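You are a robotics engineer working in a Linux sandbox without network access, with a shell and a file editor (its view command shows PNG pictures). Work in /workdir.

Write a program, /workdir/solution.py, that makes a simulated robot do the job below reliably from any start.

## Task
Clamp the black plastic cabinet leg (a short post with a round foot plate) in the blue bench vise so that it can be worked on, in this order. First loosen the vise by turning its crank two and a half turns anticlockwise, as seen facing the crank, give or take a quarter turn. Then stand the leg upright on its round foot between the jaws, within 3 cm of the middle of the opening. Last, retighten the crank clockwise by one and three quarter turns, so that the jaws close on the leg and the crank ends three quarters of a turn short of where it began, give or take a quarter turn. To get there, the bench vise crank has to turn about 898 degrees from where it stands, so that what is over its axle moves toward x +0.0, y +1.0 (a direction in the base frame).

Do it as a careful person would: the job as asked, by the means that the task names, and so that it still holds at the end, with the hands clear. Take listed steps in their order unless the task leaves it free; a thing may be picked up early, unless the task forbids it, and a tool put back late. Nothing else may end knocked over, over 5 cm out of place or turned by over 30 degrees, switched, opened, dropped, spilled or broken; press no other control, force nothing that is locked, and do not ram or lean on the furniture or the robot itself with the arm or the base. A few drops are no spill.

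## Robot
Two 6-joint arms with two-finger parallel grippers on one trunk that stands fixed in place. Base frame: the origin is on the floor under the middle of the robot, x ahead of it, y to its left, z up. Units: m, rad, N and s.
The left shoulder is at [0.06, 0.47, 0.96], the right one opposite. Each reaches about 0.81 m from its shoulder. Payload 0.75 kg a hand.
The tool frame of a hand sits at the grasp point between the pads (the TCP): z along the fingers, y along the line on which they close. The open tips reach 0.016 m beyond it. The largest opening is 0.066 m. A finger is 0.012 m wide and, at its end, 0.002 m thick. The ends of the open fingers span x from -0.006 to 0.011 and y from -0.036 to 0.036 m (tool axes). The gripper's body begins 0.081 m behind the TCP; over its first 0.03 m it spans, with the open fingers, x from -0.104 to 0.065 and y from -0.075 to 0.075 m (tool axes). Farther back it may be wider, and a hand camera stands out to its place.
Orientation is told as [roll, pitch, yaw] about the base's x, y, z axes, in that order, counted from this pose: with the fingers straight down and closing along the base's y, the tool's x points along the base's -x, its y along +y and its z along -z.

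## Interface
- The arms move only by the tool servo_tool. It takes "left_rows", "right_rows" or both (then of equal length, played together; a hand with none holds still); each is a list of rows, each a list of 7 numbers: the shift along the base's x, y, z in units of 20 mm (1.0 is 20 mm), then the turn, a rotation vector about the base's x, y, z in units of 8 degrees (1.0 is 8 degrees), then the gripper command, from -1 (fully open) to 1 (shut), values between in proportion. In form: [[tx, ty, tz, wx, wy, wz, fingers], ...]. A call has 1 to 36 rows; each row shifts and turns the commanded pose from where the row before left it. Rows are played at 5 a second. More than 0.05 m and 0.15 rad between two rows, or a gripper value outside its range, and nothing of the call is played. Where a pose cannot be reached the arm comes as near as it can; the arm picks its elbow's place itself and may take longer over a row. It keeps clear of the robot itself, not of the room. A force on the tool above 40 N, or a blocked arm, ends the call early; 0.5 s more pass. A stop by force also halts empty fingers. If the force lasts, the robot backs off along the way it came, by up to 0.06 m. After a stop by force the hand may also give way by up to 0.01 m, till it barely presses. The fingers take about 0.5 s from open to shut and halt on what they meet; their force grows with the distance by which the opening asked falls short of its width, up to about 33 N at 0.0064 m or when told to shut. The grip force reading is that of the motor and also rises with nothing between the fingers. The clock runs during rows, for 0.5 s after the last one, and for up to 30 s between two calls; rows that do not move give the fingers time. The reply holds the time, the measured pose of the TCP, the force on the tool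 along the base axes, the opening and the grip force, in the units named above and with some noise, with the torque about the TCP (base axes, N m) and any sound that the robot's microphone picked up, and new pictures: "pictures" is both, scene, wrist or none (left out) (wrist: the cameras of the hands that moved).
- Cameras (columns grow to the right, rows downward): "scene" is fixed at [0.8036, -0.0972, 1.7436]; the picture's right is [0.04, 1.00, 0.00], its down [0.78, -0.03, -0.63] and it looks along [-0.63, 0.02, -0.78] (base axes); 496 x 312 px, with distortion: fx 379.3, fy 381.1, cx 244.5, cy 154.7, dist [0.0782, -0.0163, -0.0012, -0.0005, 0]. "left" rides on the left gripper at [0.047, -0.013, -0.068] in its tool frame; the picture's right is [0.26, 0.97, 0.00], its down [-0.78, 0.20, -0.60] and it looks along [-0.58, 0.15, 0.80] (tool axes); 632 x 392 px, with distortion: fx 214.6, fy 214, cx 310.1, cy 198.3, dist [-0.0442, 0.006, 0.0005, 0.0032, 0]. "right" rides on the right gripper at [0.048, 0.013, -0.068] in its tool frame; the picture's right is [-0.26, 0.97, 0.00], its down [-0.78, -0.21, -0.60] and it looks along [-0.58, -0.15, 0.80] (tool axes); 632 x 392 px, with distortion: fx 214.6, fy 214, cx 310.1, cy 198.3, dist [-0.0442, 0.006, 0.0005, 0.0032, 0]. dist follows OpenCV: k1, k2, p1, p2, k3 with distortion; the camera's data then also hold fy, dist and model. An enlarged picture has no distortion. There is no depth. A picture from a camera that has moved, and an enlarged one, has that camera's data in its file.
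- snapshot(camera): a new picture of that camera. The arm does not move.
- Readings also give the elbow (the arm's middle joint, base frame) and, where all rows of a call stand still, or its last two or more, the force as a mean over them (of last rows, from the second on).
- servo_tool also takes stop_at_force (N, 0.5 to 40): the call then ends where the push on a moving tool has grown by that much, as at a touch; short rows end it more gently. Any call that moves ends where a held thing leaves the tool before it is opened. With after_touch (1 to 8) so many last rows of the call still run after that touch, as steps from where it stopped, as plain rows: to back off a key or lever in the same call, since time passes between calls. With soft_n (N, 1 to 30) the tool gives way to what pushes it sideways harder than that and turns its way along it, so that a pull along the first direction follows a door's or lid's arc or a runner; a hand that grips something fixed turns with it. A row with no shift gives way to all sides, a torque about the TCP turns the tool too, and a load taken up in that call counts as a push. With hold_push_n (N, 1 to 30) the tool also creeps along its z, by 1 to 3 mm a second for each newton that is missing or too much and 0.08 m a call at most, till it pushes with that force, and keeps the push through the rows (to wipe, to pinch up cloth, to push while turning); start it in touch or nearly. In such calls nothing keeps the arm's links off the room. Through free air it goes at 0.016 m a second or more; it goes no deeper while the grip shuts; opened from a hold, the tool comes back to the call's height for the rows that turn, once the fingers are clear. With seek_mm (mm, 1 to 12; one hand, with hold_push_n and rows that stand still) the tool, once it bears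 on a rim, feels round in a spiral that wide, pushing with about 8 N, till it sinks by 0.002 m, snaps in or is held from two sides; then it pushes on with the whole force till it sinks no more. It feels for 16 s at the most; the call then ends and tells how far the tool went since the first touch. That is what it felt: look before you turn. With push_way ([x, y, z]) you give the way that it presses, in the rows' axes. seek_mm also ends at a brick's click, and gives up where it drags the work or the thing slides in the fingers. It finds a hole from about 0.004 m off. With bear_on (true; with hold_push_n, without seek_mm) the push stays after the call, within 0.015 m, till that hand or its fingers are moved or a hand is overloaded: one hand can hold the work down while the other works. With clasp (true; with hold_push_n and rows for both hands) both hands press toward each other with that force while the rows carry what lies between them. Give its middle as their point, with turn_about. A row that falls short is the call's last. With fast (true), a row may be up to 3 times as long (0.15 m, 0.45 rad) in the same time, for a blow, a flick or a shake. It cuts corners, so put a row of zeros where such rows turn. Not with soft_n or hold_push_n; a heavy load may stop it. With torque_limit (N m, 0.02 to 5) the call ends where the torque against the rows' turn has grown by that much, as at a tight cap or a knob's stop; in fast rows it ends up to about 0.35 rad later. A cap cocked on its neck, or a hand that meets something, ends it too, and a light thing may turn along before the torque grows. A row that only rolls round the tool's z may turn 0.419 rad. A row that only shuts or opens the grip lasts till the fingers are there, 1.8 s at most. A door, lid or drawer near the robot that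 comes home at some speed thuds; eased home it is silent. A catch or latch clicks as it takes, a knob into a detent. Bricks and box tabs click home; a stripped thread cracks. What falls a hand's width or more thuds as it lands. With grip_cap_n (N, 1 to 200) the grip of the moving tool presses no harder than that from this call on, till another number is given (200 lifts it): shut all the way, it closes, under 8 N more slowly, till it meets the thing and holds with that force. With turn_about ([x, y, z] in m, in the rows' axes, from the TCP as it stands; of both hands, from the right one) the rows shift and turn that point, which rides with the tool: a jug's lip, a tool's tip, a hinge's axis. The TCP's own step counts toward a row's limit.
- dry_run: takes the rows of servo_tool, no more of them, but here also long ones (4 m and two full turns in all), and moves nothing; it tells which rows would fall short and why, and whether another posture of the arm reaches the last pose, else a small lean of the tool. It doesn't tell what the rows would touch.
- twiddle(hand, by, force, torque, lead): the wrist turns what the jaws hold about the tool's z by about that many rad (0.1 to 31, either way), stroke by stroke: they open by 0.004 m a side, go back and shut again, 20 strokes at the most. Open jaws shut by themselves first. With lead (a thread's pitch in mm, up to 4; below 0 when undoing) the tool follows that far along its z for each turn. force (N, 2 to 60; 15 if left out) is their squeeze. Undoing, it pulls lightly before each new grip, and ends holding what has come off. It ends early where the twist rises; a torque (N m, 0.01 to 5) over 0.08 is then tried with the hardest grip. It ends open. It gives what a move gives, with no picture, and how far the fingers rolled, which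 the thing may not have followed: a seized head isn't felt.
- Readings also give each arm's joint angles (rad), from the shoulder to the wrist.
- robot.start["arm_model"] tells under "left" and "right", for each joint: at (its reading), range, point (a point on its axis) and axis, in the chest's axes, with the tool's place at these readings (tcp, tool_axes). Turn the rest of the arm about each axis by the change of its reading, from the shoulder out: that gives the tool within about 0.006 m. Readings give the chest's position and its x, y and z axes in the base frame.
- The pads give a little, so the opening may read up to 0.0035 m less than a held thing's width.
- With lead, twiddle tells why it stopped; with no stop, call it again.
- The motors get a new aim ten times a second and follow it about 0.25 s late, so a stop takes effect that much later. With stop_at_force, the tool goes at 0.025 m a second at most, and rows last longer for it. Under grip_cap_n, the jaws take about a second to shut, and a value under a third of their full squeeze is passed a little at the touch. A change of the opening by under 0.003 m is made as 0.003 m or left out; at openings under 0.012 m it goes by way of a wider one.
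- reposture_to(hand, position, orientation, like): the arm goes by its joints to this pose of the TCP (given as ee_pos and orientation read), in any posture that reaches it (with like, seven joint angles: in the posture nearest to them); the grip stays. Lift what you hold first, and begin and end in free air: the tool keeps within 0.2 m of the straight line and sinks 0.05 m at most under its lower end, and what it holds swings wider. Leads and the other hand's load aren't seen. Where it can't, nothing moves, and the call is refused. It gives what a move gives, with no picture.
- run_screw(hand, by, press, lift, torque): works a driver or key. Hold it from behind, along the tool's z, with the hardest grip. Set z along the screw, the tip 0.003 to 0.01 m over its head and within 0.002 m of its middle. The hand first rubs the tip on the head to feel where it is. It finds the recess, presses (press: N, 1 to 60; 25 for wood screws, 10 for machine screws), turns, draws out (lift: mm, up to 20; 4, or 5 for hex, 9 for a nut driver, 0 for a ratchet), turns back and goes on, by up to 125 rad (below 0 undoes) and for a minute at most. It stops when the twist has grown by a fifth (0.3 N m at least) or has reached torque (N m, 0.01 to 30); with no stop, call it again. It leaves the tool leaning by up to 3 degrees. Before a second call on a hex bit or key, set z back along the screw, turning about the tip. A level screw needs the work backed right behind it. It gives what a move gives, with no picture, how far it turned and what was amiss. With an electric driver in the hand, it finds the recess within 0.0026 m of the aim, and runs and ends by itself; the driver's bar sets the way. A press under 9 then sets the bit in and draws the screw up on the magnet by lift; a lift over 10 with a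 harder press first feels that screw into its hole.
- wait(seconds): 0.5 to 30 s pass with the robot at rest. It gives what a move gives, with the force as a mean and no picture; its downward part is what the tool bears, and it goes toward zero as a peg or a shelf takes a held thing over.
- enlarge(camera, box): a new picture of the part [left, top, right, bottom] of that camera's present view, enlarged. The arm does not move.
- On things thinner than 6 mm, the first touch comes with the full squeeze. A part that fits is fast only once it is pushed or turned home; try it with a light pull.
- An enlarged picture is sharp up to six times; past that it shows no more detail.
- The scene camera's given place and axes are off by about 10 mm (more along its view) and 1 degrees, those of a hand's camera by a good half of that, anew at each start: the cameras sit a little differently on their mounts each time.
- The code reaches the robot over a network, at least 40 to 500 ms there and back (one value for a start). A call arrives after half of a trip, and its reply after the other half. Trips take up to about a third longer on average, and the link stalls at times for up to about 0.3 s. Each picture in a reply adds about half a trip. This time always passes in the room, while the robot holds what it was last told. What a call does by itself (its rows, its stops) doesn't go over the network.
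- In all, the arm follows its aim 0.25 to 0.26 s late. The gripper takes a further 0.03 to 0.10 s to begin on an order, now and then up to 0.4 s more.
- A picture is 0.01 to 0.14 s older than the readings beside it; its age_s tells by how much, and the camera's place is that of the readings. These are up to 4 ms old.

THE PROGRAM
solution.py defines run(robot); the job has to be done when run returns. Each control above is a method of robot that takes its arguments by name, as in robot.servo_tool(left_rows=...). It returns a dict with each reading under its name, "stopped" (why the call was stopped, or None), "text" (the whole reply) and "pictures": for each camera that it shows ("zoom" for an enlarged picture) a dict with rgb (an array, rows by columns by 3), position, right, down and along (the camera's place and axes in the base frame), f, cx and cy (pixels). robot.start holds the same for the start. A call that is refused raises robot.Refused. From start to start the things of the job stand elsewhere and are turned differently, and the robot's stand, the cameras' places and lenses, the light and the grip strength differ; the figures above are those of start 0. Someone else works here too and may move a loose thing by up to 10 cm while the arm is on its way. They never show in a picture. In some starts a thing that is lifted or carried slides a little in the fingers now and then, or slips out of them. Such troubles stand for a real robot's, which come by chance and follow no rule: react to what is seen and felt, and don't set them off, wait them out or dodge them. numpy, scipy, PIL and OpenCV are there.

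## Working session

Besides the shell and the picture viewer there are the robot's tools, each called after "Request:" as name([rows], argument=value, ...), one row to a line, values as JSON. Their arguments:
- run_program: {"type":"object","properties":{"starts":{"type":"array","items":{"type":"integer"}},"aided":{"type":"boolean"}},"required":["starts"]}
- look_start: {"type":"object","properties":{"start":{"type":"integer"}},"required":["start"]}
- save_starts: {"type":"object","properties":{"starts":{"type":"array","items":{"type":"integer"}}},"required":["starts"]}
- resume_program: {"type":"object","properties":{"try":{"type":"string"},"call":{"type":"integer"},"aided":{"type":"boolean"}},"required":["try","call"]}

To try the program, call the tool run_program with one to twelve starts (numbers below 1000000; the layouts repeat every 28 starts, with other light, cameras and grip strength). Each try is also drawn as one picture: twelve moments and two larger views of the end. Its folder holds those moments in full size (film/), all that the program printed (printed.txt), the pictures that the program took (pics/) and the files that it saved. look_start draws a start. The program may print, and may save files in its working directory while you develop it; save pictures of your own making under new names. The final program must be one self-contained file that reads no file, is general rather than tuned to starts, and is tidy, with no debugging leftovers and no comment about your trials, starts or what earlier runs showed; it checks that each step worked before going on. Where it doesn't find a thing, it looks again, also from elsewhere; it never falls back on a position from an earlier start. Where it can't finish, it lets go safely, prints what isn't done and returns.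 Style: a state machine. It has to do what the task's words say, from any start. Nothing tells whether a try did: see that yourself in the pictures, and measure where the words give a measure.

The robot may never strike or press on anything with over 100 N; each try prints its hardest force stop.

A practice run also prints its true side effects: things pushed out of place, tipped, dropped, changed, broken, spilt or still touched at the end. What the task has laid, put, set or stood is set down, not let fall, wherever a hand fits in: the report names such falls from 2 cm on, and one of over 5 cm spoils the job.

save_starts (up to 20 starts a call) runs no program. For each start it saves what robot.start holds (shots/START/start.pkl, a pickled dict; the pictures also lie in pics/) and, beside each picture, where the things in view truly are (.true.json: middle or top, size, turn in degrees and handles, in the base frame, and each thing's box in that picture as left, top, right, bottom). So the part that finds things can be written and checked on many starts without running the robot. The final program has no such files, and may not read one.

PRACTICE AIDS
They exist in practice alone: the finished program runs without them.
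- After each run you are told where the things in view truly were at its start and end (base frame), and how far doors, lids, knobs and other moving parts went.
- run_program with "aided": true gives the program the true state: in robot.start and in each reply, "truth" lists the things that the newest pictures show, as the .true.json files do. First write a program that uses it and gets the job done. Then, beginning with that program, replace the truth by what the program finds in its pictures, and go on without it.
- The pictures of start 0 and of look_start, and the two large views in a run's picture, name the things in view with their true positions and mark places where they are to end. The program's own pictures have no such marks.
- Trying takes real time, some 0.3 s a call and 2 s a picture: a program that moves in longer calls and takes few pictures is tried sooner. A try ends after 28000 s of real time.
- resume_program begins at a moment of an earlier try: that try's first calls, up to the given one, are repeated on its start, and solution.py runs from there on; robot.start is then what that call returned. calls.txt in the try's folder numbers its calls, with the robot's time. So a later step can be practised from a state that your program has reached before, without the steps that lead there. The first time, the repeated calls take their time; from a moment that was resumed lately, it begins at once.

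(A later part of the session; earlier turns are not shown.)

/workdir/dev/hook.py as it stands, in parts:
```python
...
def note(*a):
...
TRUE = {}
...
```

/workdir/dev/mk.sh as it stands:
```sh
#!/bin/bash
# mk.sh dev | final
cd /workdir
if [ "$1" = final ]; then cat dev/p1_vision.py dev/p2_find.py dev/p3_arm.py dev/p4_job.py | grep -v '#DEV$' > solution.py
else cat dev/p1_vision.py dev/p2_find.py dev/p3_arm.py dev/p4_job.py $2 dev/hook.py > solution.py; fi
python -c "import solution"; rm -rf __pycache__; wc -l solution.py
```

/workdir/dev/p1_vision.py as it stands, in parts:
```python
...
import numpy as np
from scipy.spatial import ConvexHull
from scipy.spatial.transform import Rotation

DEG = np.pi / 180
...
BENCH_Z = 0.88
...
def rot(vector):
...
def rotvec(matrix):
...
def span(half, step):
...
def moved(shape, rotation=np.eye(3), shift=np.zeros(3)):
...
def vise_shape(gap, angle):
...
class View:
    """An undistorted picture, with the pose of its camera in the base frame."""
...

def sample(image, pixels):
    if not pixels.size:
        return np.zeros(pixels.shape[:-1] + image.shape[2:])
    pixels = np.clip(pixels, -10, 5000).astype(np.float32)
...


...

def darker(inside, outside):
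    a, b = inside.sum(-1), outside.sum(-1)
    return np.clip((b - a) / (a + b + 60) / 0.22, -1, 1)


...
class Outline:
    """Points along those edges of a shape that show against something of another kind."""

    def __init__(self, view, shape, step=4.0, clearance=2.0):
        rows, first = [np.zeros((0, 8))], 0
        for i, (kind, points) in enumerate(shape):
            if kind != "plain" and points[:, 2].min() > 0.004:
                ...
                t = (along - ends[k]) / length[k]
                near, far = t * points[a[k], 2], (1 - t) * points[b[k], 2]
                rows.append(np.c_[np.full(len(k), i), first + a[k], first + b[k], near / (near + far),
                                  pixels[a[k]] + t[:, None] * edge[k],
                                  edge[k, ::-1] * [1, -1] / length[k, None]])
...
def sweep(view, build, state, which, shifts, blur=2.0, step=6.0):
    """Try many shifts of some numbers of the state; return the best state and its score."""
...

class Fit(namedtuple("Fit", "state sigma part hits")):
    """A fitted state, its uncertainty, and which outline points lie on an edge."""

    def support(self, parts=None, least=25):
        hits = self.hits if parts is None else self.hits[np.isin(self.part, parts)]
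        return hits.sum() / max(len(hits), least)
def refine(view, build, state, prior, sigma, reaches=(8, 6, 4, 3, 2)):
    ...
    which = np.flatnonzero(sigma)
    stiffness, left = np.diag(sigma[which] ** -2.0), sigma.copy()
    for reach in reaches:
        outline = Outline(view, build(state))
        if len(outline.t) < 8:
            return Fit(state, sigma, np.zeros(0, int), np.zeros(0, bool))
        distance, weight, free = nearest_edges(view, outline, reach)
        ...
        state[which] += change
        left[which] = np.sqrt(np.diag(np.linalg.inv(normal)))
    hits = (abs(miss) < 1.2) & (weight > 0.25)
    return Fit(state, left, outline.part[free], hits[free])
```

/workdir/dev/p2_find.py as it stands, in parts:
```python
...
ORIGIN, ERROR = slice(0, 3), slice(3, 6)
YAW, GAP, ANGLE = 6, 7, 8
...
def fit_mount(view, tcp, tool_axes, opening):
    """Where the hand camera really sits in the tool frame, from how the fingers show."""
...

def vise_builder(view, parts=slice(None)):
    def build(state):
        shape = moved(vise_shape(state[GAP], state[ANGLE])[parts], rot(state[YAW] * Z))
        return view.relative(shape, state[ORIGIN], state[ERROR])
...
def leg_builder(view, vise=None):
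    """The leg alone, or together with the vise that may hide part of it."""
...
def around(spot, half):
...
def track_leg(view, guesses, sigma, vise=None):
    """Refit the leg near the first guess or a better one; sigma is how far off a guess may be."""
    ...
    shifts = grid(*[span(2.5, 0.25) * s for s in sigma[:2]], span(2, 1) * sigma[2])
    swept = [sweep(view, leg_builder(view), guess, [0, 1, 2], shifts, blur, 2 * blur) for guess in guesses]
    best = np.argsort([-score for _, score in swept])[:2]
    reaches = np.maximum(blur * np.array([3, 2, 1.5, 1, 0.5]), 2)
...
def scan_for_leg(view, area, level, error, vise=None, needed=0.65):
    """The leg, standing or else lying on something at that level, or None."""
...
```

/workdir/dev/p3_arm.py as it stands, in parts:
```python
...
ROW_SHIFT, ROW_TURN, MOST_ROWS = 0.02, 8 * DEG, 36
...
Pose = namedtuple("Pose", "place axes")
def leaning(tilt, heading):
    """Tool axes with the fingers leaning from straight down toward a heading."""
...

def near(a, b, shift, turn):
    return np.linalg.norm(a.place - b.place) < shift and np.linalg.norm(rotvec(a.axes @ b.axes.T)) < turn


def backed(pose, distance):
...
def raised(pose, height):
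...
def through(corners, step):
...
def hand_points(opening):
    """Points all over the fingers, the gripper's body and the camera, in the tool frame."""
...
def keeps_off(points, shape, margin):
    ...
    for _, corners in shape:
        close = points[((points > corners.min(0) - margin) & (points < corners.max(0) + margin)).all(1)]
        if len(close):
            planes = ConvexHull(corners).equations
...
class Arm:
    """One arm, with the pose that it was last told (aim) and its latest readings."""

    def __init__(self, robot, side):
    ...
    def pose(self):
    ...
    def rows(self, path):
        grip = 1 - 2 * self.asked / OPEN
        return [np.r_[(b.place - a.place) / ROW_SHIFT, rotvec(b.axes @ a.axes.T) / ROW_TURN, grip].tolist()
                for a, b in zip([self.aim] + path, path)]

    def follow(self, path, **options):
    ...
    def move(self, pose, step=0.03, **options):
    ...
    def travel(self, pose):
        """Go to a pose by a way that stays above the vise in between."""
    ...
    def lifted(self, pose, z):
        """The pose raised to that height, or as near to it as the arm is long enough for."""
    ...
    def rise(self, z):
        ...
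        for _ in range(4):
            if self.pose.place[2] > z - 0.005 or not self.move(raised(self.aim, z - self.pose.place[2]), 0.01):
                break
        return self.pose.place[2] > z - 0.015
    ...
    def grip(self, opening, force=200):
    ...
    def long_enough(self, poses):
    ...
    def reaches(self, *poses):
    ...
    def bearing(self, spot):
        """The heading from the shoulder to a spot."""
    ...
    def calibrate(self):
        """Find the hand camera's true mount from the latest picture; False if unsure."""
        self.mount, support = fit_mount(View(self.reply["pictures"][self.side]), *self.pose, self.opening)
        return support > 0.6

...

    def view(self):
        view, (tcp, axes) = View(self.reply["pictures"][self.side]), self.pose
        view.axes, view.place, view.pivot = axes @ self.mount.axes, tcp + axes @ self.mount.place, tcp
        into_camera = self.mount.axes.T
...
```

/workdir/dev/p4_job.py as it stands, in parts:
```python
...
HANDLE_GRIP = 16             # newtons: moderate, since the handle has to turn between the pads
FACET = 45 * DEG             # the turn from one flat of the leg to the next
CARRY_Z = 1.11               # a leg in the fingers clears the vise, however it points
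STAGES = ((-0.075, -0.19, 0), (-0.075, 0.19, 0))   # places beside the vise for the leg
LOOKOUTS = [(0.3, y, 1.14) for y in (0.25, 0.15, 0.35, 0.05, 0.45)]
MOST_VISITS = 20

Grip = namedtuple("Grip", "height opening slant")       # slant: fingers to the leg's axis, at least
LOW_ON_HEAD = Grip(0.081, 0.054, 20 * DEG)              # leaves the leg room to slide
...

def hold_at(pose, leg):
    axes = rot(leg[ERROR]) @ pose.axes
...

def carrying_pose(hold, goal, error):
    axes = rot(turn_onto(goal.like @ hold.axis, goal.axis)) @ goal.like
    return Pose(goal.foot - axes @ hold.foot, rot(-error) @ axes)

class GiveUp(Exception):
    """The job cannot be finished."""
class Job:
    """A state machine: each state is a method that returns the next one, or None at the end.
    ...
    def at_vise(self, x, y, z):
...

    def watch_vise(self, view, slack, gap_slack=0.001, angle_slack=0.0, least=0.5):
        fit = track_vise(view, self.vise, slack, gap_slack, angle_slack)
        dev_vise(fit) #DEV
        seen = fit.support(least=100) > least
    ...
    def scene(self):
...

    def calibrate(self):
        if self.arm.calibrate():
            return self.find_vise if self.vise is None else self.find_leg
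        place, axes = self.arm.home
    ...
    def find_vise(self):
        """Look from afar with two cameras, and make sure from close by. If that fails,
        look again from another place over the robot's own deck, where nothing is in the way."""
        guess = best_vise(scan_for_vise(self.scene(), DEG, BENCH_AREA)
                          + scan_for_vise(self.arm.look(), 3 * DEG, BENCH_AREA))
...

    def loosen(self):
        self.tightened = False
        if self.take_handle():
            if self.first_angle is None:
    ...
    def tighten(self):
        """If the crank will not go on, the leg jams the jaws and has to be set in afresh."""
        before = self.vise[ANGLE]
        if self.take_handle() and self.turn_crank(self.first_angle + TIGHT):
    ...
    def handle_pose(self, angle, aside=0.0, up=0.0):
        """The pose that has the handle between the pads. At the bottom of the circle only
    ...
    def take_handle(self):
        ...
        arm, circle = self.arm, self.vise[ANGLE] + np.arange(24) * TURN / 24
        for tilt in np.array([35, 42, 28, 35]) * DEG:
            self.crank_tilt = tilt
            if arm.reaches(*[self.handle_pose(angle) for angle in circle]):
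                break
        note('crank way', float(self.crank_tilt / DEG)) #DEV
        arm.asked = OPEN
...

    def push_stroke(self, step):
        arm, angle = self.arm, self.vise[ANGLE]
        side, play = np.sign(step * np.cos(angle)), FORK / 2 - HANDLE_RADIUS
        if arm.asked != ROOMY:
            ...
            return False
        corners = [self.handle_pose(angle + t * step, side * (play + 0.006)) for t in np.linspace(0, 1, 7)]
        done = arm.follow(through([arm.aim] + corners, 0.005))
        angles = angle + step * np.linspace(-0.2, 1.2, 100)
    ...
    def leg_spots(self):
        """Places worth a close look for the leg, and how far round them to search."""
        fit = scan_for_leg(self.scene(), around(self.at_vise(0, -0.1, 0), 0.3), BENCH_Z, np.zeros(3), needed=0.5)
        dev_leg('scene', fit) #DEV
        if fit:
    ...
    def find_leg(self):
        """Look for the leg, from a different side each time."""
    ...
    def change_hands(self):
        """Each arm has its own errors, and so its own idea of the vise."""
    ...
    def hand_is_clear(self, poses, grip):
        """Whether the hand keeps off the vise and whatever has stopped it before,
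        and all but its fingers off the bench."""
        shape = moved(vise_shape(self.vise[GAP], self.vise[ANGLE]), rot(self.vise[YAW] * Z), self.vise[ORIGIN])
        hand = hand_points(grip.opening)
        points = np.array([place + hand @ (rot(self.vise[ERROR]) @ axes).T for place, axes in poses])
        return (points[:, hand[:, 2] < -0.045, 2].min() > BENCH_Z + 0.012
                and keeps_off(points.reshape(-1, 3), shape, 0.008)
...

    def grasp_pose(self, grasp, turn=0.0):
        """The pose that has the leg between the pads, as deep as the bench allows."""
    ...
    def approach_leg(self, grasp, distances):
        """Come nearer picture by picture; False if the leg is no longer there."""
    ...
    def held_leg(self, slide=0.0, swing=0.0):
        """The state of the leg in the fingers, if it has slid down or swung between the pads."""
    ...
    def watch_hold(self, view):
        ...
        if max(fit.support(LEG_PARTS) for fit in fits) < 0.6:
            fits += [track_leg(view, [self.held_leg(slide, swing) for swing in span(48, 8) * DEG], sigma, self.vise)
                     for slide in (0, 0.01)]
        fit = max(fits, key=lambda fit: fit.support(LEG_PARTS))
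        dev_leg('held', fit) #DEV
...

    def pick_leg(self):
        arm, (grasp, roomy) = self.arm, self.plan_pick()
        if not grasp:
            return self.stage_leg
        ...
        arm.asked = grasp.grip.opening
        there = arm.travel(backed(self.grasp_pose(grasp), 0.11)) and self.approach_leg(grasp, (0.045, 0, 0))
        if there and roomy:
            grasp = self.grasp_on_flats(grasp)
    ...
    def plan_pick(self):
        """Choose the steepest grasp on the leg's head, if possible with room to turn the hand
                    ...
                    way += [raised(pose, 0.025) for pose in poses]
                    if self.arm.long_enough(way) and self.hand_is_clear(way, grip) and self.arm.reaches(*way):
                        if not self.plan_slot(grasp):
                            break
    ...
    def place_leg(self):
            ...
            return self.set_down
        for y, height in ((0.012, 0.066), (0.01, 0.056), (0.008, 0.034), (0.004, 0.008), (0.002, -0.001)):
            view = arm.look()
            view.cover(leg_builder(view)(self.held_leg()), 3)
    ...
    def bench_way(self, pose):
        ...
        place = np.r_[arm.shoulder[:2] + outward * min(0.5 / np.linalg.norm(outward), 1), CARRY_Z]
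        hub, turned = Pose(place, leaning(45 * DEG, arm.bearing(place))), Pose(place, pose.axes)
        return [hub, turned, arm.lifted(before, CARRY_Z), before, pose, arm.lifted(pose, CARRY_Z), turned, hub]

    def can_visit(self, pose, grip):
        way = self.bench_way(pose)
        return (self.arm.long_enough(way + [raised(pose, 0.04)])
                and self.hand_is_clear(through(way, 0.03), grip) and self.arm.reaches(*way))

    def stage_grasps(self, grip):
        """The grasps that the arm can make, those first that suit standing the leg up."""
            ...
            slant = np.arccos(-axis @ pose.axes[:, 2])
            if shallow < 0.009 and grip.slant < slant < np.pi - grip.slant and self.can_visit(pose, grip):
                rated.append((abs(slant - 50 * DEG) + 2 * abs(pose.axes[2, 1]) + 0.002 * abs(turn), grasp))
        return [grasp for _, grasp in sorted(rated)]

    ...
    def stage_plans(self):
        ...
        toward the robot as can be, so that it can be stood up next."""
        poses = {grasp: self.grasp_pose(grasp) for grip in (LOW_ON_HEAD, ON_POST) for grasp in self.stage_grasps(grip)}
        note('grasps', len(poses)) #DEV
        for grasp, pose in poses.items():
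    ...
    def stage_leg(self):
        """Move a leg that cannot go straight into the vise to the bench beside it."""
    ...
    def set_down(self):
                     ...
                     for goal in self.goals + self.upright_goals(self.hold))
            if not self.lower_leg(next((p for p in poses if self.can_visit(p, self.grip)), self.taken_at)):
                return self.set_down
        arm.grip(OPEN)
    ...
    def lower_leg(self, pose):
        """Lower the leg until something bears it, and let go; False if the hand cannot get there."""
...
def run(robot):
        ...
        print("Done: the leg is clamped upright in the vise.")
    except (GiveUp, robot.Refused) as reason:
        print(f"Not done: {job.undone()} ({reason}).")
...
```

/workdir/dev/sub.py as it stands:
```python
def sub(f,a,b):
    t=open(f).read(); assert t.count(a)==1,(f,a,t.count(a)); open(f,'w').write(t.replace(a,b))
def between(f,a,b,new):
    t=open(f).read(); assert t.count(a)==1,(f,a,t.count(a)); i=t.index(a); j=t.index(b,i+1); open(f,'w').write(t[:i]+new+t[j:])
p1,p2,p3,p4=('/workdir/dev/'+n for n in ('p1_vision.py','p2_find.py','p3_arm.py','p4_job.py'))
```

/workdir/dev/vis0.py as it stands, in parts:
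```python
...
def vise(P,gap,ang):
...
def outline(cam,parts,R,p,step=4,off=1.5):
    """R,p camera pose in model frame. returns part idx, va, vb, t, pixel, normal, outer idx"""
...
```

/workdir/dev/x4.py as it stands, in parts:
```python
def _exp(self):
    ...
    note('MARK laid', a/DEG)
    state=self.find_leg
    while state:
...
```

```bash
cd /workdir; cat > dev/x6.py <<'E'

_bv = best_vise; SKIP = [0]
def best_vise(fits):
    r = _bv(fits); note('MARK guess', None if r is None else (r[:3] - TRUE['O']) * 1000, [round(float(f.support(least=90)), 2) for f in fits])
    SKIP[0] -= 1
    return None if SKIP[0] >= 0 else r
def _exp(self):
    global STAGES
    rng = np.random.default_rng(int(self.robot.start['pictures']['scene']['rgb'].sum()))
    SKIP[0] = rng.integers(2, 6)
    state = self.calibrate
    while state != self.read_crank:
        self.visits[state] += 1; note('STATE', state.__name__); state = state()
    self.vise[ANGLE] = -138 * DEG
    self.change_hands(); self.calibrate(); self.find_leg()
    old, here = STAGES, self.leg[ORIGIN] - self.vise[ORIGIN]
    STAGES = [tuple(here * [1, 1, 0] + 0.1 * np.array([np.cos(a), np.sin(a), 0])) for a in rng.uniform(-110, -30, 3) * DEG]
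    state = self.stage_leg()
    while state == self.set_down: state = state()
    STAGES = old; self.last_spot = None; self.failed_plans = 0; note('MARK moved')
    while state:
        self.visits[state] += 1; note('STATE', state.__name__)
        if self.visits[state] > 8: raise GiveUp('many')
        if state == self.pick_leg and self.plan_pick()[0]:
            note('MARK ok'); print('ok'); return
        state = state()
Job.run = _exp
E
bash dev/mk.sh dev dev/x6.py
```

```text
1493 solution.py
```

Request:
run_program(starts=[1137,1153,1170,1034,1173], aided=true)

```text
start 1137: the program ran to its end; ended at 292 s after 291 calls; force stops 0; side effects: none; picture: runs/033_start1137/film.png
truly, at the start (base frame, m): bench vise crank middle [0.363, 0.172, 0.899], turned to 3378.0 degrees (shut 0.0, open 4200.0); cabinet leg middle [0.525, -0.064, 0.927], turned 86.0 degrees; bench vise throat top [0.53, 0.2, 0.94], turned -90.0 degrees; staple gun lever middle [0.542, -0.375, 1.006], turned to -0.0 degrees (shut 0.0, open 19.0); bench vise jaw middle [0.506, 0.2, 0.953], slid to 0.0563 (shut 0.0, open 0.07); staple gun middle [0.54, -0.39, 0.932], turned -98.0 degrees
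truly, at the end (base frame, m): bench vise crank middle [0.363, 0.172, 0.899], turned to 3378.0 degrees (shut 0.0, open 4200.0); cabinet leg middle [0.512, -0.009, 0.927], turned 101.0 degrees; bench vise throat top [0.53, 0.2, 0.94], turned -90.0 degrees; staple gun lever middle [0.542, -0.375, 1.006], turned to -0.0 degrees (shut 0.0, open 19.0); bench vise jaw middle [0.506, 0.2, 0.953], slid to 0.0563 (shut 0.0, open 0.07); staple gun middle [0.54, -0.39, 0.932], turned -98.0 degrees
truly, parts that move: bench vise crank turns from 0 (shut) to 4200 (open) degrees: 3378 at the start, 3378 to 3378 on the way, 3378 at the end; staple gun lever turns from 0 (shut) to 19 (open) degrees: -0 at the start, -0 to -0 on the way, -0 at the end; bench vise jaw slides from 0 (shut) to 70 (open) mm: 56.3 at the start, 56.3 to 56.3 on the way, 56.3 at the end; hinge borer feed lever turns from 0 (shut) to 60 (open) degrees: -0 at the start, -0 to -0 on the way, -0 at the end; hinge borer quill slides from 0 (shut) to 60 (open) mm: -0 at the start, -0 to -0 on the way, -0 at the end; line laser switch slides from 0 (shut) to 14 (open) mm: -0 at the start, -0 to -0 on the way, -0 at the end; stud finder switch slides from 0 (shut) to 14 (open) mm: 0 at the start, 0 to 0 on the way, 0 at the end; laser measure switch slides from 0 (shut) to 14 (open) mm: 0 at the start, 0 to 0 on the way, 0 at the end
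ok
Done: the leg is clamped upright in the vise.

start 1153: the program ran to its end; ended at 249 s after 215 calls; force stops 0; side effects: none; picture: runs/033_start1153/film.png
truly, at the start (base frame, m): bench vise crank middle [0.363, 0.172, 0.899], turned to 3378.0 degrees (shut 0.0, open 4200.0); cabinet leg middle [0.55, -0.036, 0.927], turned -174.0 degrees; bench vise throat top [0.53, 0.2, 0.94], turned -90.0 degrees; staple gun lever middle [0.542, -0.375, 1.006], turned to -0.0 degrees (shut 0.0, open 19.0); staple gun middle [0.54, -0.39, 0.932], turned -98.0 degrees; bench vise jaw middle [0.506, 0.2, 0.953], slid to 0.0563 (shut 0.0, open 0.07)
truly, at the end (base frame, m): bench vise crank middle [0.363, 0.172, 0.899], turned to 3378.0 degrees (shut 0.0, open 4200.0); cabinet leg middle [0.5, 0.021, 0.927], turned -159.0 degrees; bench vise throat top [0.53, 0.2, 0.94], turned -90.0 degrees; staple gun lever middle [0.542, -0.375, 1.006], turned to -0.0 degrees (shut 0.0, open 19.0); staple gun middle [0.54, -0.39, 0.932], turned -98.0 degrees; bench vise jaw middle [0.506, 0.2, 0.953], slid to 0.0563 (shut 0.0, open 0.07)
truly, parts that move: bench vise crank turns from 0 (shut) to 4200 (open) degrees: 3378 at the start, 3378 to 3378 on the way, 3378 at the end; staple gun lever turns from 0 (shut) to 19 (open) degrees: -0 at the start, -0 to -0 on the way, -0 at the end; bench vise jaw slides from 0 (shut) to 70 (open) mm: 56.3 at the start, 56.3 to 56.3 on the way, 56.3 at the end; hinge borer feed lever turns from 0 (shut) to 60 (open) degrees: -0 at the start, -0 to -0 on the way, -0 at the end; hinge borer switch slides from 0 (shut) to 14 (open) mm: -0 at the start, -0 to -0 on the way, -0 at the end; laser measure switch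 slides from 0 (shut) to 14 (open) mm: 0 at the start, 0 to 0 on the way, 0 at the end; laser measure measure key slides from 0 (shut) to 3 (open) mm: -0 at the start, -0 to -0 on the way, -0 at the end; line laser switch slides from 0 (shut) to 14 (open) mm: -0 at the start, -0 to -0 on the way, -0 at the end
ok
Done: the leg is clamped upright in the vise.

start 1170: the program ran to its end; ended at 191 s after 255 calls; force stops 0; side effects: none; picture: runs/033_start1170/film.png
truly, at the start (base frame, m): bench vise crank middle [0.313, 0.172, 0.899], turned to 3378.0 degrees (shut 0.0, open 4200.0); cabinet leg middle [0.507, -0.033, 0.927], turned -160.0 degrees; bench vise throat top [0.48, 0.2, 0.94], turned -90.0 degrees; staple gun lever middle [0.492, -0.375, 1.006], turned to -0.0 degrees (shut 0.0, open 19.0); staple gun middle [0.49, -0.39, 0.932], turned -98.0 degrees; bench vise jaw middle [0.456, 0.2, 0.953], slid to 0.0563 (shut 0.0, open 0.07); hinge borer feed lever middle [0.648, 0.555, 1.224], turned to -0.0 degrees (shut 0.0, open 60.0); hinge borer switch middle [0.664, 0.65, 1.143], slid to -0.0 (shut 0.0, open 0.014)
truly, at the end (base frame, m): bench vise crank middle [0.313, 0.172, 0.899], turned to 3378.0 degrees (shut 0.0, open 4200.0); cabinet leg middle [0.458, 0.009, 0.927], turned -152.0 degrees; bench vise throat top [0.48, 0.2, 0.94], turned -90.0 degrees; staple gun lever middle [0.492, -0.375, 1.006], turned to -0.0 degrees (shut 0.0, open 19.0); staple gun middle [0.49, -0.39, 0.932], turned -98.0 degrees; bench vise jaw middle [0.456, 0.2, 0.953], slid to 0.0563 (shut 0.0, open 0.07); hinge borer feed lever middle [0.648, 0.555, 1.224], turned to -0.0 degrees (shut 0.0, open 60.0)
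truly, parts that move: bench vise crank turns from 0 (shut) to 4200 (open) degrees: 3378 at the start, 3378 to 3378 on the way, 3378 at the end; staple gun lever turns from 0 (shut) to 19 (open) degrees: -0 at the start, -0 to -0 on the way, -0 at the end; bench vise jaw slides from 0 (shut) to 70 (open) mm: 56.3 at the start, 56.3 to 56.3 on the way, 56.3 at the end; hinge borer feed lever turns from 0 (shut) to 60 (open) degrees: -0 at the start, -0 to -0 on the way, -0 at the end; hinge borer switch slides from 0 (shut) to 14 (open) mm: -0 at the start, -0 to -0 on the way, -0 at the end; laser measure switch slides from 0 (shut) to 14 (open) mm: 0 at the start, 0 to 0 on the way, 0 at the end; laser measure measure key slides from 0 (shut) to 3 (open) mm: -0 at the start, -0 to -0 on the way, -0 at the end; line laser switch slides from 0 (shut) to 14 (open) mm: -0 at the start, -0 to -0 on the way, -0 at the end
ok
Done: the leg is clamped upright in the vise.

start 1034: the program ran to its end; ended at 190 s after 221 calls; force stops 0; side effects: none; picture: runs/033_start1034/film.png
truly, at the start (base frame, m): bench vise crank middle [0.363, 0.172, 0.899], turned to 3378.0 degrees (shut 0.0, open 4200.0); cabinet leg middle [0.548, -0.058, 0.927], turned 14.0 degrees; bench vise throat top [0.53, 0.2, 0.94], turned -90.0 degrees; bench vise jaw middle [0.506, 0.2, 0.953], slid to 0.0563 (shut 0.0, open 0.07); staple gun lever middle [0.542, -0.375, 1.006], turned to -0.0 degrees (shut 0.0, open 19.0); staple gun middle [0.54, -0.39, 0.932], turned -98.0 degrees
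truly, at the end (base frame, m): bench vise crank middle [0.363, 0.172, 0.899], turned to 3378.0 degrees (shut 0.0, open 4200.0); cabinet leg middle [0.514, -0.001, 0.927], turned 21.0 degrees; bench vise throat top [0.53, 0.2, 0.94], turned -90.0 degrees; bench vise jaw middle [0.506, 0.2, 0.953], slid to 0.0563 (shut 0.0, open 0.07); staple gun lever middle [0.542, -0.375, 1.006], turned to -0.0 degrees (shut 0.0, open 19.0); staple gun middle [0.54, -0.39, 0.932], turned -98.0 degrees
truly, parts that move: bench vise crank turns from 0 (shut) to 4200 (open) degrees: 3378 at the start, 3378 to 3378 on the way, 3378 at the end; bench vise jaw slides from 0 (shut) to 70 (open) mm: 56.3 at the start, 56.3 to 56.3 on the way, 56.3 at the end; staple gun lever turns from 0 (shut) to 19 (open) degrees: -0 at the start, -0 to -0 on the way, -0 at the end; hinge borer feed lever turns from 0 (shut) to 60 (open) degrees: -0 at the start, -0 to -0 on the way, -0 at the end; hinge borer switch slides from 0 (shut) to 14 (open) mm: -0 at the start, -0 to -0 on the way, -0 at the end; laser measure switch slides from 0 (shut) to 14 (open) mm: 0 at the start, 0 to 0 on the way, 0 at the end; line laser switch slides from 0 (shut) to 14 (open) mm: -0 at the start, -0 to -0 on the way, -0 at the end; stud finder switch slides from 0 (shut) to 14 (open) mm: 0 at the start, 0 to 0 on the way, 0 at the end
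ok
Done: the leg is clamped upright in the vise.

start 1173: the program ran to its end; ended at 138 s after 137 calls; force stops 0; side effects: none; picture: runs/033_start1173/film.png
truly, at the start (base frame, m): bench vise crank middle [0.263, 0.222, 0.899], turned to 3378.0 degrees (shut 0.0, open 4200.0); cabinet leg middle [0.453, 0.003, 0.927], turned -110.0 degrees; bench vise throat top [0.43, 0.25, 0.94], turned -90.0 degrees; bench vise jaw middle [0.406, 0.25, 0.953], slid to 0.0563 (shut 0.0, open 0.07); staple gun lever middle [0.442, -0.325, 1.006], turned to -0.0 degrees (shut 0.0, open 19.0); staple gun middle [0.44, -0.34, 0.932], turned -98.0 degrees; brad nailer trigger middle [0.57, -0.678, 0.91], slid to -0.0 (shut 0.0, open 0.008); brad nailer middle [0.599, -0.692, 0.91], turned -90.0 degrees; stud finder switch middle [0.663, -0.365, 0.916], slid to 0.0 (shut 0.0, open 0.014)
truly, at the end (base frame, m): bench vise crank middle [0.263, 0.222, 0.899], turned to 3378.0 degrees (shut 0.0, open 4200.0); cabinet leg middle [0.54, -0.056, 0.927], turned -122.0 degrees; bench vise throat top [0.43, 0.25, 0.94], turned -90.0 degrees; bench vise jaw middle [0.406, 0.25, 0.953], slid to 0.0563 (shut 0.0, open 0.07); staple gun lever middle [0.442, -0.325, 1.006], turned to -0.0 degrees (shut 0.0, open 19.0); staple gun middle [0.44, -0.34, 0.932], turned -98.0 degrees; brad nailer trigger middle [0.57, -0.678, 0.91], slid to -0.0 (shut 0.0, open 0.008); brad nailer middle [0.599, -0.692, 0.91], turned -90.0 degrees; stud finder switch middle [0.663, -0.365, 0.916], slid to 0.0 (shut 0.0, open 0.014)
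truly, parts that move: bench vise crank turns from 0 (shut) to 4200 (open) degrees: 3378 at the start, 3378 to 3378 on the way, 3378 at the end; bench vise jaw slides from 0 (shut) to 70 (open) mm: 56.3 at the start, 56.3 to 56.3 on the way, 56.3 at the end; staple gun lever turns from 0 (shut) to 19 (open) degrees: -0 at the start, -0 to -0 on the way, -0 at the end; brad nailer trigger slides from 0 (shut) to 8 (open) mm: -0 at the start, -0 to -0 on the way, -0 at the end; stud finder switch slides from 0 (shut) to 14 (open) mm: 0 at the start, 0 to 0 on the way, 0 at the end; laser measure switch slides from 0 (shut) to 14 (open) mm: 0 at the start, 0 to 0 on the way, 0 at the end; hinge borer feed lever turns from 0 (shut) to 60 (open) degrees: -0 at the start, -0 to -0 on the way, -0 at the end; laser measure measure key slides from 0 (shut) to 3 (open) mm: -0 at the start, -0 to -0 on the way, -0 at the end
ok
Done: the leg is clamped upright in the vise.
```

```bash
cd /workdir; export OMP_NUM_THREADS=1 OPENBLAS_NUM_THREADS=1; for r in runs/033*; do echo $r $(sed -n '/MARK moved/,$p' $r/out.txt | grep STATE | awk '{print $3}' | tr '\n' ' '); grep -E 'MARK guess|!!| put ' $r/out.txt | cut -c1-130; done; python dev/t20.py 033; ls runs | tail -12 | tr '\n' ' '
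```

```text
runs/033_start1034 change_hands find_leg pick_leg stage_leg change_hands find_leg stage_leg set_down change_hands find_leg pick_leg
[2] MARK guess [-3.7 -9.8  1.8] [0.78, 0.35, 0.24, 0.85, 0.47, 0.34]
[5] MARK guess [ -6.  -13.7   2.4] [0.8, 0.35, 0.27, 0.85, 0.38, 0.2]
[8] MARK guess [ -4.8 -13.8   0.9] [0.8, 0.34, 0.29, 0.83, 0.2, 0.21]
[11] MARK guess [ 0.5 -3.2  4.5] [0.8, 0.24, 0.19]
[95] put [0.2 0.3 9.4] true [  36.5 -357.   -58.5] tilt 4 yaw 9.0 w 36.0 F [4. 3. 9.]
[209] put [0.3 0.4 0.7] true [ -36.5 -200.   -59.5] tilt 0 yaw 21.0 w 35.8 F [4. 5. 9.]
runs/033_start1137 change_hands find_leg pick_leg stage_leg change_hands find_leg stage_leg set_down change_hands find_leg pick_leg
[2] MARK guess [ 9.5 -3.8 12.9] [0.82, 0.22, 0.18, 0.78, 0.43, 0.14]
[5] MARK guess [ 9.6 -4.  12.9] [0.84, 0.23, 0.26, 0.69, 0.21, 0.26]
[8] MARK guess [ 9.4 -3.9 12.9] [0.82, 0.23, 0.19, 0.8, 0.27, 0.19]
[11] MARK guess [ 9.7 -4.2 13.2] [0.84, 0.23, 0.19, 0.74, 0.23, 0.32]
[14] MARK guess [ 9.8 -3.9 12.9] [0.81, 0.22, 0.18, 0.73, 0.2, 0.17]
[17] MARK guess [ 1.7 -2.3 -4.4] [0.8, 0.15, 0.19]
[128] put [-1.1  1.8 10.8] true [  14.5 -366.   -59.5] tilt 1 yaw 4.0 w 36.2 F [0. 2. 9.]
[278] put [-3.6  4.   7.2] true [ -37.5 -206.   -58.5] tilt 2 yaw 14.0 w 36.5 F [13. 20.  4.]
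runs/033_start1153 change_hands find_leg pick_leg stage_leg change_hands find_leg stage_leg set_down change_hands find_leg pick_leg
[2] MARK guess [-13.6 -13.   -5.8] [0.57, 0.26, 0.22, 0.58, 0.19, 0.18]
[5] MARK guess [-5.5  5.4 -6.6] [0.4, 0.25, 0.29, 0.77, 0.26, 0.36]
[8] MARK guess [-3.5  8.2 -7.4] [0.54, 0.33, 0.25, 0.73, 0.21, 0.11]
[11] MARK guess [-7.2 -2.7 -7.5] [0.73, 0.23, 0.34, 0.83, 0.19, 0.25]
[14] MARK guess [-0.2  1.   4.1] [0.8, 0.15, 0.26]
[92] put [-0.2  0.5 -6.2] true [  20.5 -327.   -60.5] tilt 0 yaw 44.0 w 36.6 F [ 5.  4. 10.]
[203] put [ 1.3  0.8 -2.9] true [ -49.5 -180.   -59.5] tilt 1 yaw 22.0 w 35.8 F [6. 6. 9.]
runs/033_start1170 change_hands find_leg pick_leg stage_leg change_hands find_leg stage_leg set_down change_hands find_leg pick_leg
[2] MARK guess None [0.5, 0.14, 0.15, 0.48, 0.2, 0.24]
[5] MARK guess [ 6.9 -3.6  5.4] [0.51, 0.14, 0.18, 0.74, 0.32, 0.12]
[8] MARK guess [ 8.  -6.6  5. ] [0.51, 0.19, 0.14, 0.76, 0.21, 0.21]
[11] MARK guess [ 3.1 -2.6 -7.2] [0.67, 0.16, 0.23]
[111] put [-0.9  0.5  4. ] true [  36.5 -329.   -59.5] tilt 0 yaw 13.0 w 35.8 F [ 2.  4. 10.]
[243] put [0.  0.6 0.8] true [ -42.5 -191.   -59.5] tilt 0 yaw 28.0 w 36.0 F [2. 4. 9.]
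runs/033_start1173 change_hands find_leg pick_leg
[2] MARK guess [ 7.3  9.2 -3.1] [0.78, 0.37, 0.27, 0.88, 0.25, 0.25]
[5] MARK guess [ 3.3 14.2 -2.6] [0.72, 0.38, 0.28, 0.85, 0.32, 0.27]
[8] MARK guess [-3.2 15.8 -3.1] [0.42, 0.29, 0.27, 0.85, 0.22, 0.13]
[11] MARK guess [ 6.3 11.7 -4.3] [0.78, 0.36, 0.3, 0.83, 0.3, 0.29]
[14] MARK guess [-7.  14.2 -2.7] [0.32, 0.3, 0.19, 0.86, 0.21, 0.28]
[17] MARK guess [10.   8.2 -4. ] [0.78, 0.38, 0.26, 0.83, 0.21, 0.24]
[20] MARK guess [ 3.8  3.3 -1. ] [0.68, 0.24, 0.34]
[125] put [-1.1  0.6  1.4] true [  89.5 -306.   -59.5] tilt 0 yaw 13.0 w 35.9 F [ 6.  4. 10.]
39 taken
028_start1165 029_start1153 029_start1159 029_start1165 029_start1170 029_start1173 029_start1176 033_start1034 033_start1137 033_start1153 033_start1170 033_start1173 
```

```bash
cd /workdir; export OMP_NUM_THREADS=1 OPENBLAS_NUM_THREADS=1; bash dev/mk.sh final; cat > dev/lint.py <<'E'
import ast,re,collections
src=open('/workdir/solution.py').read(); T=ast.parse(src)
words=collections.Counter(re.findall(r'[A-Za-z_]\w*',src))
top=set()
for n in T.body:
    if isinstance(n,(ast.FunctionDef,ast.ClassDef)): top.add(n.name)
    elif isinstance(n,ast.Assign): top|={m.id for t in n.targets for m in ast.walk(t) if isinstance(m,ast.Name)}
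    elif isinstance(n,(ast.Import,ast.ImportFrom)): top|={(a.asname or a.name) for a in n.names}
print('unused',[n for n in top if words[n]<2],[n.name for n in ast.walk(T) if isinstance(n,ast.FunctionDef) and words[n.name]<2])
import builtins
for f in ast.walk(T):
    if isinstance(f,ast.FunctionDef):
        st={m.id for m in ast.walk(f) if isinstance(m,ast.Name) and isinstance(m.ctx,ast.Store)}|{a.arg for g in ast.walk(f) if isinstance(g,(ast.FunctionDef,ast.Lambda)) for a in g.args.args}|{g.name for g in ast.walk(f) if isinstance(g,ast.FunctionDef) and g is not f}
        ld={m.id for m in ast.walk(f) if isinstance(m,ast.Name) and isinstance(m.ctx,ast.Load)}
        if st&top: print('shadow',f.name,st&top)
        if st-ld-{'_','self'}: print('unused local',f.name,st-ld-{'_','self'})
        if ld-st-top-set(dir(builtins)): print('undefined?',f.name,ld-st-top-set(dir(builtins)))
print('long',[(i+1,len(l)) for i,l in enumerate(src.split('\n')) if len(l)>105])
print('debug',re.findall(r'note\(|dev_|truth|open\(',src))
E
python dev/lint.py; grep -n '\.sigma' solution.py; python -c "from scipy.spatial import QhullError; import scipy; print(scipy.__version__)"; python dev/t17.py 027_start1121:377 $(for r in 027_start1137 027_start1144 027_start1131 027_start1142 025_start1020; do echo $r:$(grep 'leg check' runs/$r/out.txt | head -1 | sed 's/^\[\([0-9]*\)\].*/\1/'); done)
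```

```text
1388 solution.py
unused [] []
undefined? grid {'axes'}
undefined? run {'reason'}
shadow __init__ {'near'}
undefined? build {'opening', 'axes', 'place'}
undefined? build {'parts', 'view'}
undefined? guess {'vise', 'slot'}
undefined? follow {'options'}
undefined? move {'options'}
undefined? settle {'options'}
undefined? reaches {'poses'}
shadow read_crank {'turned'}
shadow bench_way {'turned'}
undefined? track {'side', 'first'}
long [(471, 107), (607, 107), (645, 111), (697, 106), (986, 107), (1053, 113), (1098, 111), (1157, 116), (1172, 108), (1192, 110), (1240, 106), (1281, 111), (1296, 106), (1297, 107), (1316, 119), (1356, 107)]
debug []
1.16.1
027_start1121 377 0 6.6 [(15, 73, 0.41)]
027_start1137 228 0 6.5 [(26, 69, 0.48)]
027_start1144 237 0 6.6 [(22, 54, 0.51)]
027_start1131 238 0 6.6 [(5, 13, 0.49)]
027_start1142 244 0 6.4 [(28, 63, 0.46)]
025_start1020 227 0 5.9 [(24, 56, 0.5)]
```

```bash
cd /workdir/dev; export OMP_NUM_THREADS=1 OPENBLAS_NUM_THREADS=1; for f in p1_vision p2_find p3_arm p4_job; do cp $f.py $f.v33.txt; done; python - <<'E'
from sub import *
import re
# ---- vision
t=open(p1).read(); t=re.sub(r'\bturned\((?=\[|profile)','lathed(',t); open(p1,'w').write(t)
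sub(p1,"from scipy.spatial import ConvexHull\n","from scipy.spatial import ConvexHull, QhullError\n")
sub(p1,'''                near, far = t * points[a[k], 2], (1 - t) * points[b[k], 2]
                rows.append(np.c_[np.full(len(k), i), first + a[k], first + b[k], near / (near + far),
''','''                fore, aft = t * points[a[k], 2], (1 - t) * points[b[k], 2]
                rows.append(np.c_[np.full(len(k), i), first + a[k], first + b[k], fore / (fore + aft),
''')
sub(p1,'''class Fit(namedtuple("Fit", "state sigma part hits")):
    """A fitted state, its uncertainty, and which outline points lie on an edge."""

    def support(self, parts=None, least=25):
''','''class Fit(namedtuple("Fit", "state part hits")):
    """A fitted state, and for each outline point its part and whether it lies on an edge."""

    def support(self, parts=None, least=25):
        """The share of points on an edge, out of no fewer than least."""
''')
sub(p1,"    stiffness, left = np.diag(sigma[which] ** -2.0), sigma.copy()\n","    stiffness = np.diag(sigma[which] ** -2.0)\n")
sub(p1,"return Fit(state, sigma, np.zeros(0, int), np.zeros(0, bool))","return Fit(state, np.zeros(0, int), np.zeros(0, bool))")
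sub(p1,"        left[which] = np.sqrt(np.diag(np.linalg.inv(normal)))\n","")
sub(p1,"return Fit(state, left, outline.part[free], hits[free])","return Fit(state, outline.part[free], hits[free])")
sub(p1,'''def sample(image, pixels):
''','''def sample(image, pixels):
    """The image's values at a two-dimensional array of pixel positions."""
''')
sub(p1,'''def darker(inside, outside):
''','''def darker(inside, outside):
    """From -1 to 1: how much darker one colour is than another."""
''')
sub(p1,'''    """Points along those edges of a shape that show against something of another kind."""
''','''    """Points along those edges of a shape that show against something of another kind.

    Each lies a share t of the way from corner a to corner b, and has a pixel and an outward normal.
    """
''')
# ---- finding
sub(p2,'''def vise_builder(view, parts=slice(None)):
''','''def vise_builder(view, parts=slice(None)):
    """A function from a state of the vise to its shape in camera axes."""
''')
sub(p2,'''    swept = [sweep(view, leg_builder(view), guess, [0, 1, 2], shifts, blur, 2 * blur) for guess in guesses]
''','''    alone = leg_builder(view)
    swept = [sweep(view, alone, guess, [0, 1, 2], shifts, blur, 2 * blur) for guess in guesses]
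''')
# ---- arm
sub(p3,'''def near(a, b, shift, turn):
    return np.linalg.norm(a.place - b.place) < shift and np.linalg.norm(rotvec(a.axes @ b.axes.T)) < turn
''','''def near(a, b, shift, turn):
    return (np.linalg.norm(a.place - b.place) < shift
            and np.linalg.norm(rotvec(a.axes @ b.axes.T)) < turn)
''')
sub(p3,'''        close = points[((points > corners.min(0) - margin) & (points < corners.max(0) + margin)).all(1)]
''','''        low, high = corners.min(0) - margin, corners.max(0) + margin
        close = points[((points > low) & (points < high)).all(1)]
''')
sub(p3,'''        return [np.r_[(b.place - a.place) / ROW_SHIFT, rotvec(b.axes @ a.axes.T) / ROW_TURN, grip].tolist()
                for a, b in zip([self.aim] + path, path)]
''','''        steps = ((b.place - a.place, rotvec(b.axes @ a.axes.T)) for a, b in zip([self.aim] + path, path))
        return [np.r_[shift / ROW_SHIFT, turn / ROW_TURN, grip].tolist() for shift, turn in steps]
''')
sub(p3,'''            if self.pose.place[2] > z - 0.005 or not self.move(raised(self.aim, z - self.pose.place[2]), 0.01):
''','''            missing = z - self.pose.place[2]
            if missing < 0.005 or not self.move(raised(self.aim, missing), 0.01):
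''')
sub(p3,'''        self.mount, support = fit_mount(View(self.reply["pictures"][self.side]), *self.pose, self.opening)
''','''        view = View(self.reply["pictures"][self.side])
        self.mount, support = fit_mount(view, *self.pose, self.opening)
''')
sub(p3,'''    def view(self):
''','''    def view(self):
        """The latest hand picture, from the camera's true mount and with the fingers left out."""
''')
sub(p3,'''    """One arm, with the pose that it was last told (aim) and its latest readings."""
''','''    """One arm: its latest readings, the pose (aim) and opening (asked) that it was last told,
    and the poses at which it has been stopped (bumps)."""
''')
# ---- job
between(p4,"Grip = namedtuple(","def hold_at(",'''# Where the pads take the leg, how wide they open for it, and their least angle to its axis.
Grip = namedtuple("Grip", "height opening slant")
LOW_ON_HEAD = Grip(0.081, 0.054, 20 * DEG)               # leaves the leg room to slide
HIGH_ON_HEAD = Grip(0.088, 0.054, 20 * DEG)              # leaves the hand room beside the vise
ON_POST = Grip(0.046, 0.036, 60 * DEG)                   # takes a lying leg from the side

Grasp = namedtuple("Grasp", "grip tilt heading roll")    # roll -1: the hand upside down
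Hold = namedtuple("Hold", "foot axis")                   # the leg in the tool frame
Goal = namedtuple("Goal", "foot axis like")              # the leg's place, and tool axes to keep near


''')
sub(p4,'''def carrying_pose(hold, goal, error):
''','''def carrying_pose(hold, goal, error):
    """The reading at which the held leg is at its goal."""
''')
sub(p4,'''        for tilt in np.array([35, 42, 28, 35]) * DEG:
            self.crank_tilt = tilt
            if arm.reaches(*[self.handle_pose(angle) for angle in circle]):
                break
''','''        for tilt in CRANK_TILTS:
            self.crank_tilt = tilt
            if arm.reaches(*[self.handle_pose(angle) for angle in circle]):
                break
        else:
            self.crank_tilt = CRANK_TILTS[0]
''')
sub(p4,"FACET = 45 * DEG ","CRANK_TILTS = np.array([35, 42, 28]) * DEG\nFACET = 45 * DEG ")
sub(p4,'''        corners = [self.handle_pose(angle + t * step, side * (play + 0.006)) for t in np.linspace(0, 1, 7)]
''','''        corners = [self.handle_pose(angle + t, side * (play + 0.006)) for t in np.linspace(0, step, 7)]
''')
sub(p4,'''    def push_stroke(self, step):
''','''    def push_stroke(self, step):
        """Push the handle sideways along its circle with the fingers loose round it."""
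''')
sub(p4,'''        fit = scan_for_leg(self.scene(), around(self.at_vise(0, -0.1, 0), 0.3), BENCH_Z, np.zeros(3), needed=0.5)
''','''        area = around(self.at_vise(0, -0.1, 0), 0.3)
        fit = scan_for_leg(self.scene(), area, BENCH_Z, np.zeros(3), needed=0.5)
''')
between(p4,"        shape = moved(vise_shape(self.vise[GAP], self.vise[ANGLE]), rot(self.vise[YAW] * Z)","        return (points[:, hand",'''        vise, hand = self.vise, hand_points(grip.opening)
        shape = moved(vise_shape(vise[GAP], vise[ANGLE]), rot(vise[YAW] * Z), vise[ORIGIN])
        points = np.array([place + hand @ (rot(vise[ERROR]) @ axes).T for place, axes in poses])
''')
sub(p4,'''            fits += [track_leg(view, [self.held_leg(slide, swing) for swing in span(48, 8) * DEG], sigma, self.vise)
                     for slide in (0, 0.01)]
''','''            for slide in (0, 0.01):
                swung = [self.held_leg(slide, swing) for swing in span(48, 8) * DEG]
                fits.append(track_leg(view, swung, sigma, self.vise))
''')
sub(p4,'''        there = arm.travel(backed(self.grasp_pose(grasp), 0.11)) and self.approach_leg(grasp, (0.045, 0, 0))
''','''        before = backed(self.grasp_pose(grasp), 0.11)
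        there = arm.travel(before) and self.approach_leg(grasp, (0.045, 0, 0))
''')
sub(p4,'''                    if self.arm.long_enough(way) and self.hand_is_clear(way, grip) and self.arm.reaches(*way):
''','''                    if self.can_pass(way, way, grip):
''')
sub(p4,'''    def grasp_pose(self, grasp, turn=0.0):''','''    def can_pass(self, corners, poses, grip):
        """Whether the arm reaches the corners of a way, with the hand clear at all its poses."""
        return (self.arm.long_enough(corners) and self.hand_is_clear(poses, grip)
                and self.arm.reaches(*corners))

    def grasp_pose(self, grasp, turn=0.0):''')
sub(p4,'''        return (self.arm.long_enough(way + [raised(pose, 0.04)])
                and self.hand_is_clear(through(way, 0.03), grip) and self.arm.reaches(*way))
''','''        return (self.arm.long_enough(way + [raised(pose, 0.04)])
                and self.can_pass(way, through(way, 0.03), grip))
''')
sub(p4,'''        for y, height in ((0.012, 0.066), (0.01, 0.056), (0.008, 0.034), (0.004, 0.008), (0.002, -0.001)):
''','''        for y, height in WAY_DOWN:
''')
sub(p4,"STAGES = ((-0.075, -0.19, 0), (-0.075, 0.19, 0))   # places beside the vise for the leg\nLOOKOUTS = [(0.3, y, 1.14) for y in (0.25, 0.15, 0.35, 0.05, 0.45)]\nMOST_VISITS = 20\n",
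'''MOST_VISITS = 20             # to any one state

# The foot's y and height from the middle of the opening, as it is lowered.
WAY_DOWN = ((0.012, 0.066), (0.01, 0.056), (0.008, 0.034), (0.004, 0.008), (0.002, -0.001))
# Places for the leg on either side of the vise, in the vise's frame.
STAGES = ((-0.075, -0.19, 0), (-0.075, 0.19, 0))
# Places close to the robot, clear of whatever stands on the bench, from which to look at it.
LOOKOUTS = [(0.3, y, 1.14) for y in (0.25, 0.15, 0.35, 0.05, 0.45)]
''')
sub(p4,'''        """Look from afar with two cameras, and make sure from close by. If that fails,
        look again from another place over the robot's own deck, where nothing is in the way."""
''','''        """Look from afar with two cameras and make sure from close by, or else look from elsewhere."""
''')
sub(p4,'''        hub, turned = Pose(place, leaning(45 * DEG, arm.bearing(place))), Pose(place, pose.axes)
        return [hub, turned, arm.lifted(before, CARRY_Z), before, pose, arm.lifted(pose, CARRY_Z), turned, hub]
''','''        hub, ready = Pose(place, leaning(45 * DEG, arm.bearing(place))), Pose(place, pose.axes)
        down, up = [arm.lifted(before, CARRY_Z), before], [arm.lifted(pose, CARRY_Z)]
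        return [hub, ready] + down + [pose] + up + [ready, hub]
''')
sub(p4,'''            if shallow < 0.009 and grip.slant < slant < np.pi - grip.slant and self.can_visit(pose, grip):
                rated.append((abs(slant - 50 * DEG) + 2 * abs(pose.axes[2, 1]) + 0.002 * abs(turn), grasp))
''','''            firm = shallow < 0.009 and grip.slant < slant < np.pi - grip.slant
            if firm and self.can_visit(pose, grip):
                cost = abs(slant - 50 * DEG) + 2 * abs(pose.axes[2, 1]) + 0.002 * abs(turn)
                rated.append((cost, grasp))
''')
sub(p4,'''        poses = {grasp: self.grasp_pose(grasp) for grip in (LOW_ON_HEAD, ON_POST) for grasp in self.stage_grasps(grip)}
''','''        grasps = self.stage_grasps(LOW_ON_HEAD) + self.stage_grasps(ON_POST)
        poses = {grasp: self.grasp_pose(grasp) for grasp in grasps}
''')
sub(p4,'''            if not self.lower_leg(next((p for p in poses if self.can_visit(p, self.grip)), self.taken_at)):
''','''            possible = (pose for pose in poses if self.can_visit(pose, self.grip))
            if not self.lower_leg(next(possible, self.taken_at)):
''')
sub(p4,"    except (GiveUp, robot.Refused) as reason:","    except (GiveUp, robot.Refused, QhullError, np.linalg.LinAlgError) as reason:")
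sub(p4,'''    def calibrate(self):
        if self.arm''','''    def calibrate(self):
        """Measure the hand camera's mount, against another background if the fingers show badly."""
        if self.arm''')
sub(p4,'''    def watch_vise(self, view, slack, gap_slack=0.001, angle_slack=0.0, least=0.5):
''','''    def watch_vise(self, view, slack, gap_slack=0.001, angle_slack=0.0, least=0.5):
        """Bring the idea of the vise up to date; False if the picture does not show it well."""
''')
sub(p4,'''    def loosen(self):
''','''    def loosen(self):
        """Turn the crank until it stands two and a half turns from where it began."""
''')
sub(p4,'''        """If the crank will not go on, the leg jams the jaws and has to be set in afresh."""
''','''        """Close the jaws on the leg. If the crank stalls twice, the leg has to be set in afresh."""
''')
sub(p4,'''    def pick_leg(self):
''','''    def pick_leg(self):
        """Take the standing leg by its head, and see that it is in the fingers."""
''')
E
cd ..; bash dev/mk.sh final; python dev/lint.py | grep -v undefined; sed -i 's/    state=self.find_leg/    state=self.find_leg/' dev/x4.py; bash dev/mk.sh dev dev/x5.py
```

```text
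1429 solution.py
unused [] []
long []
debug []
1543 solution.py
```

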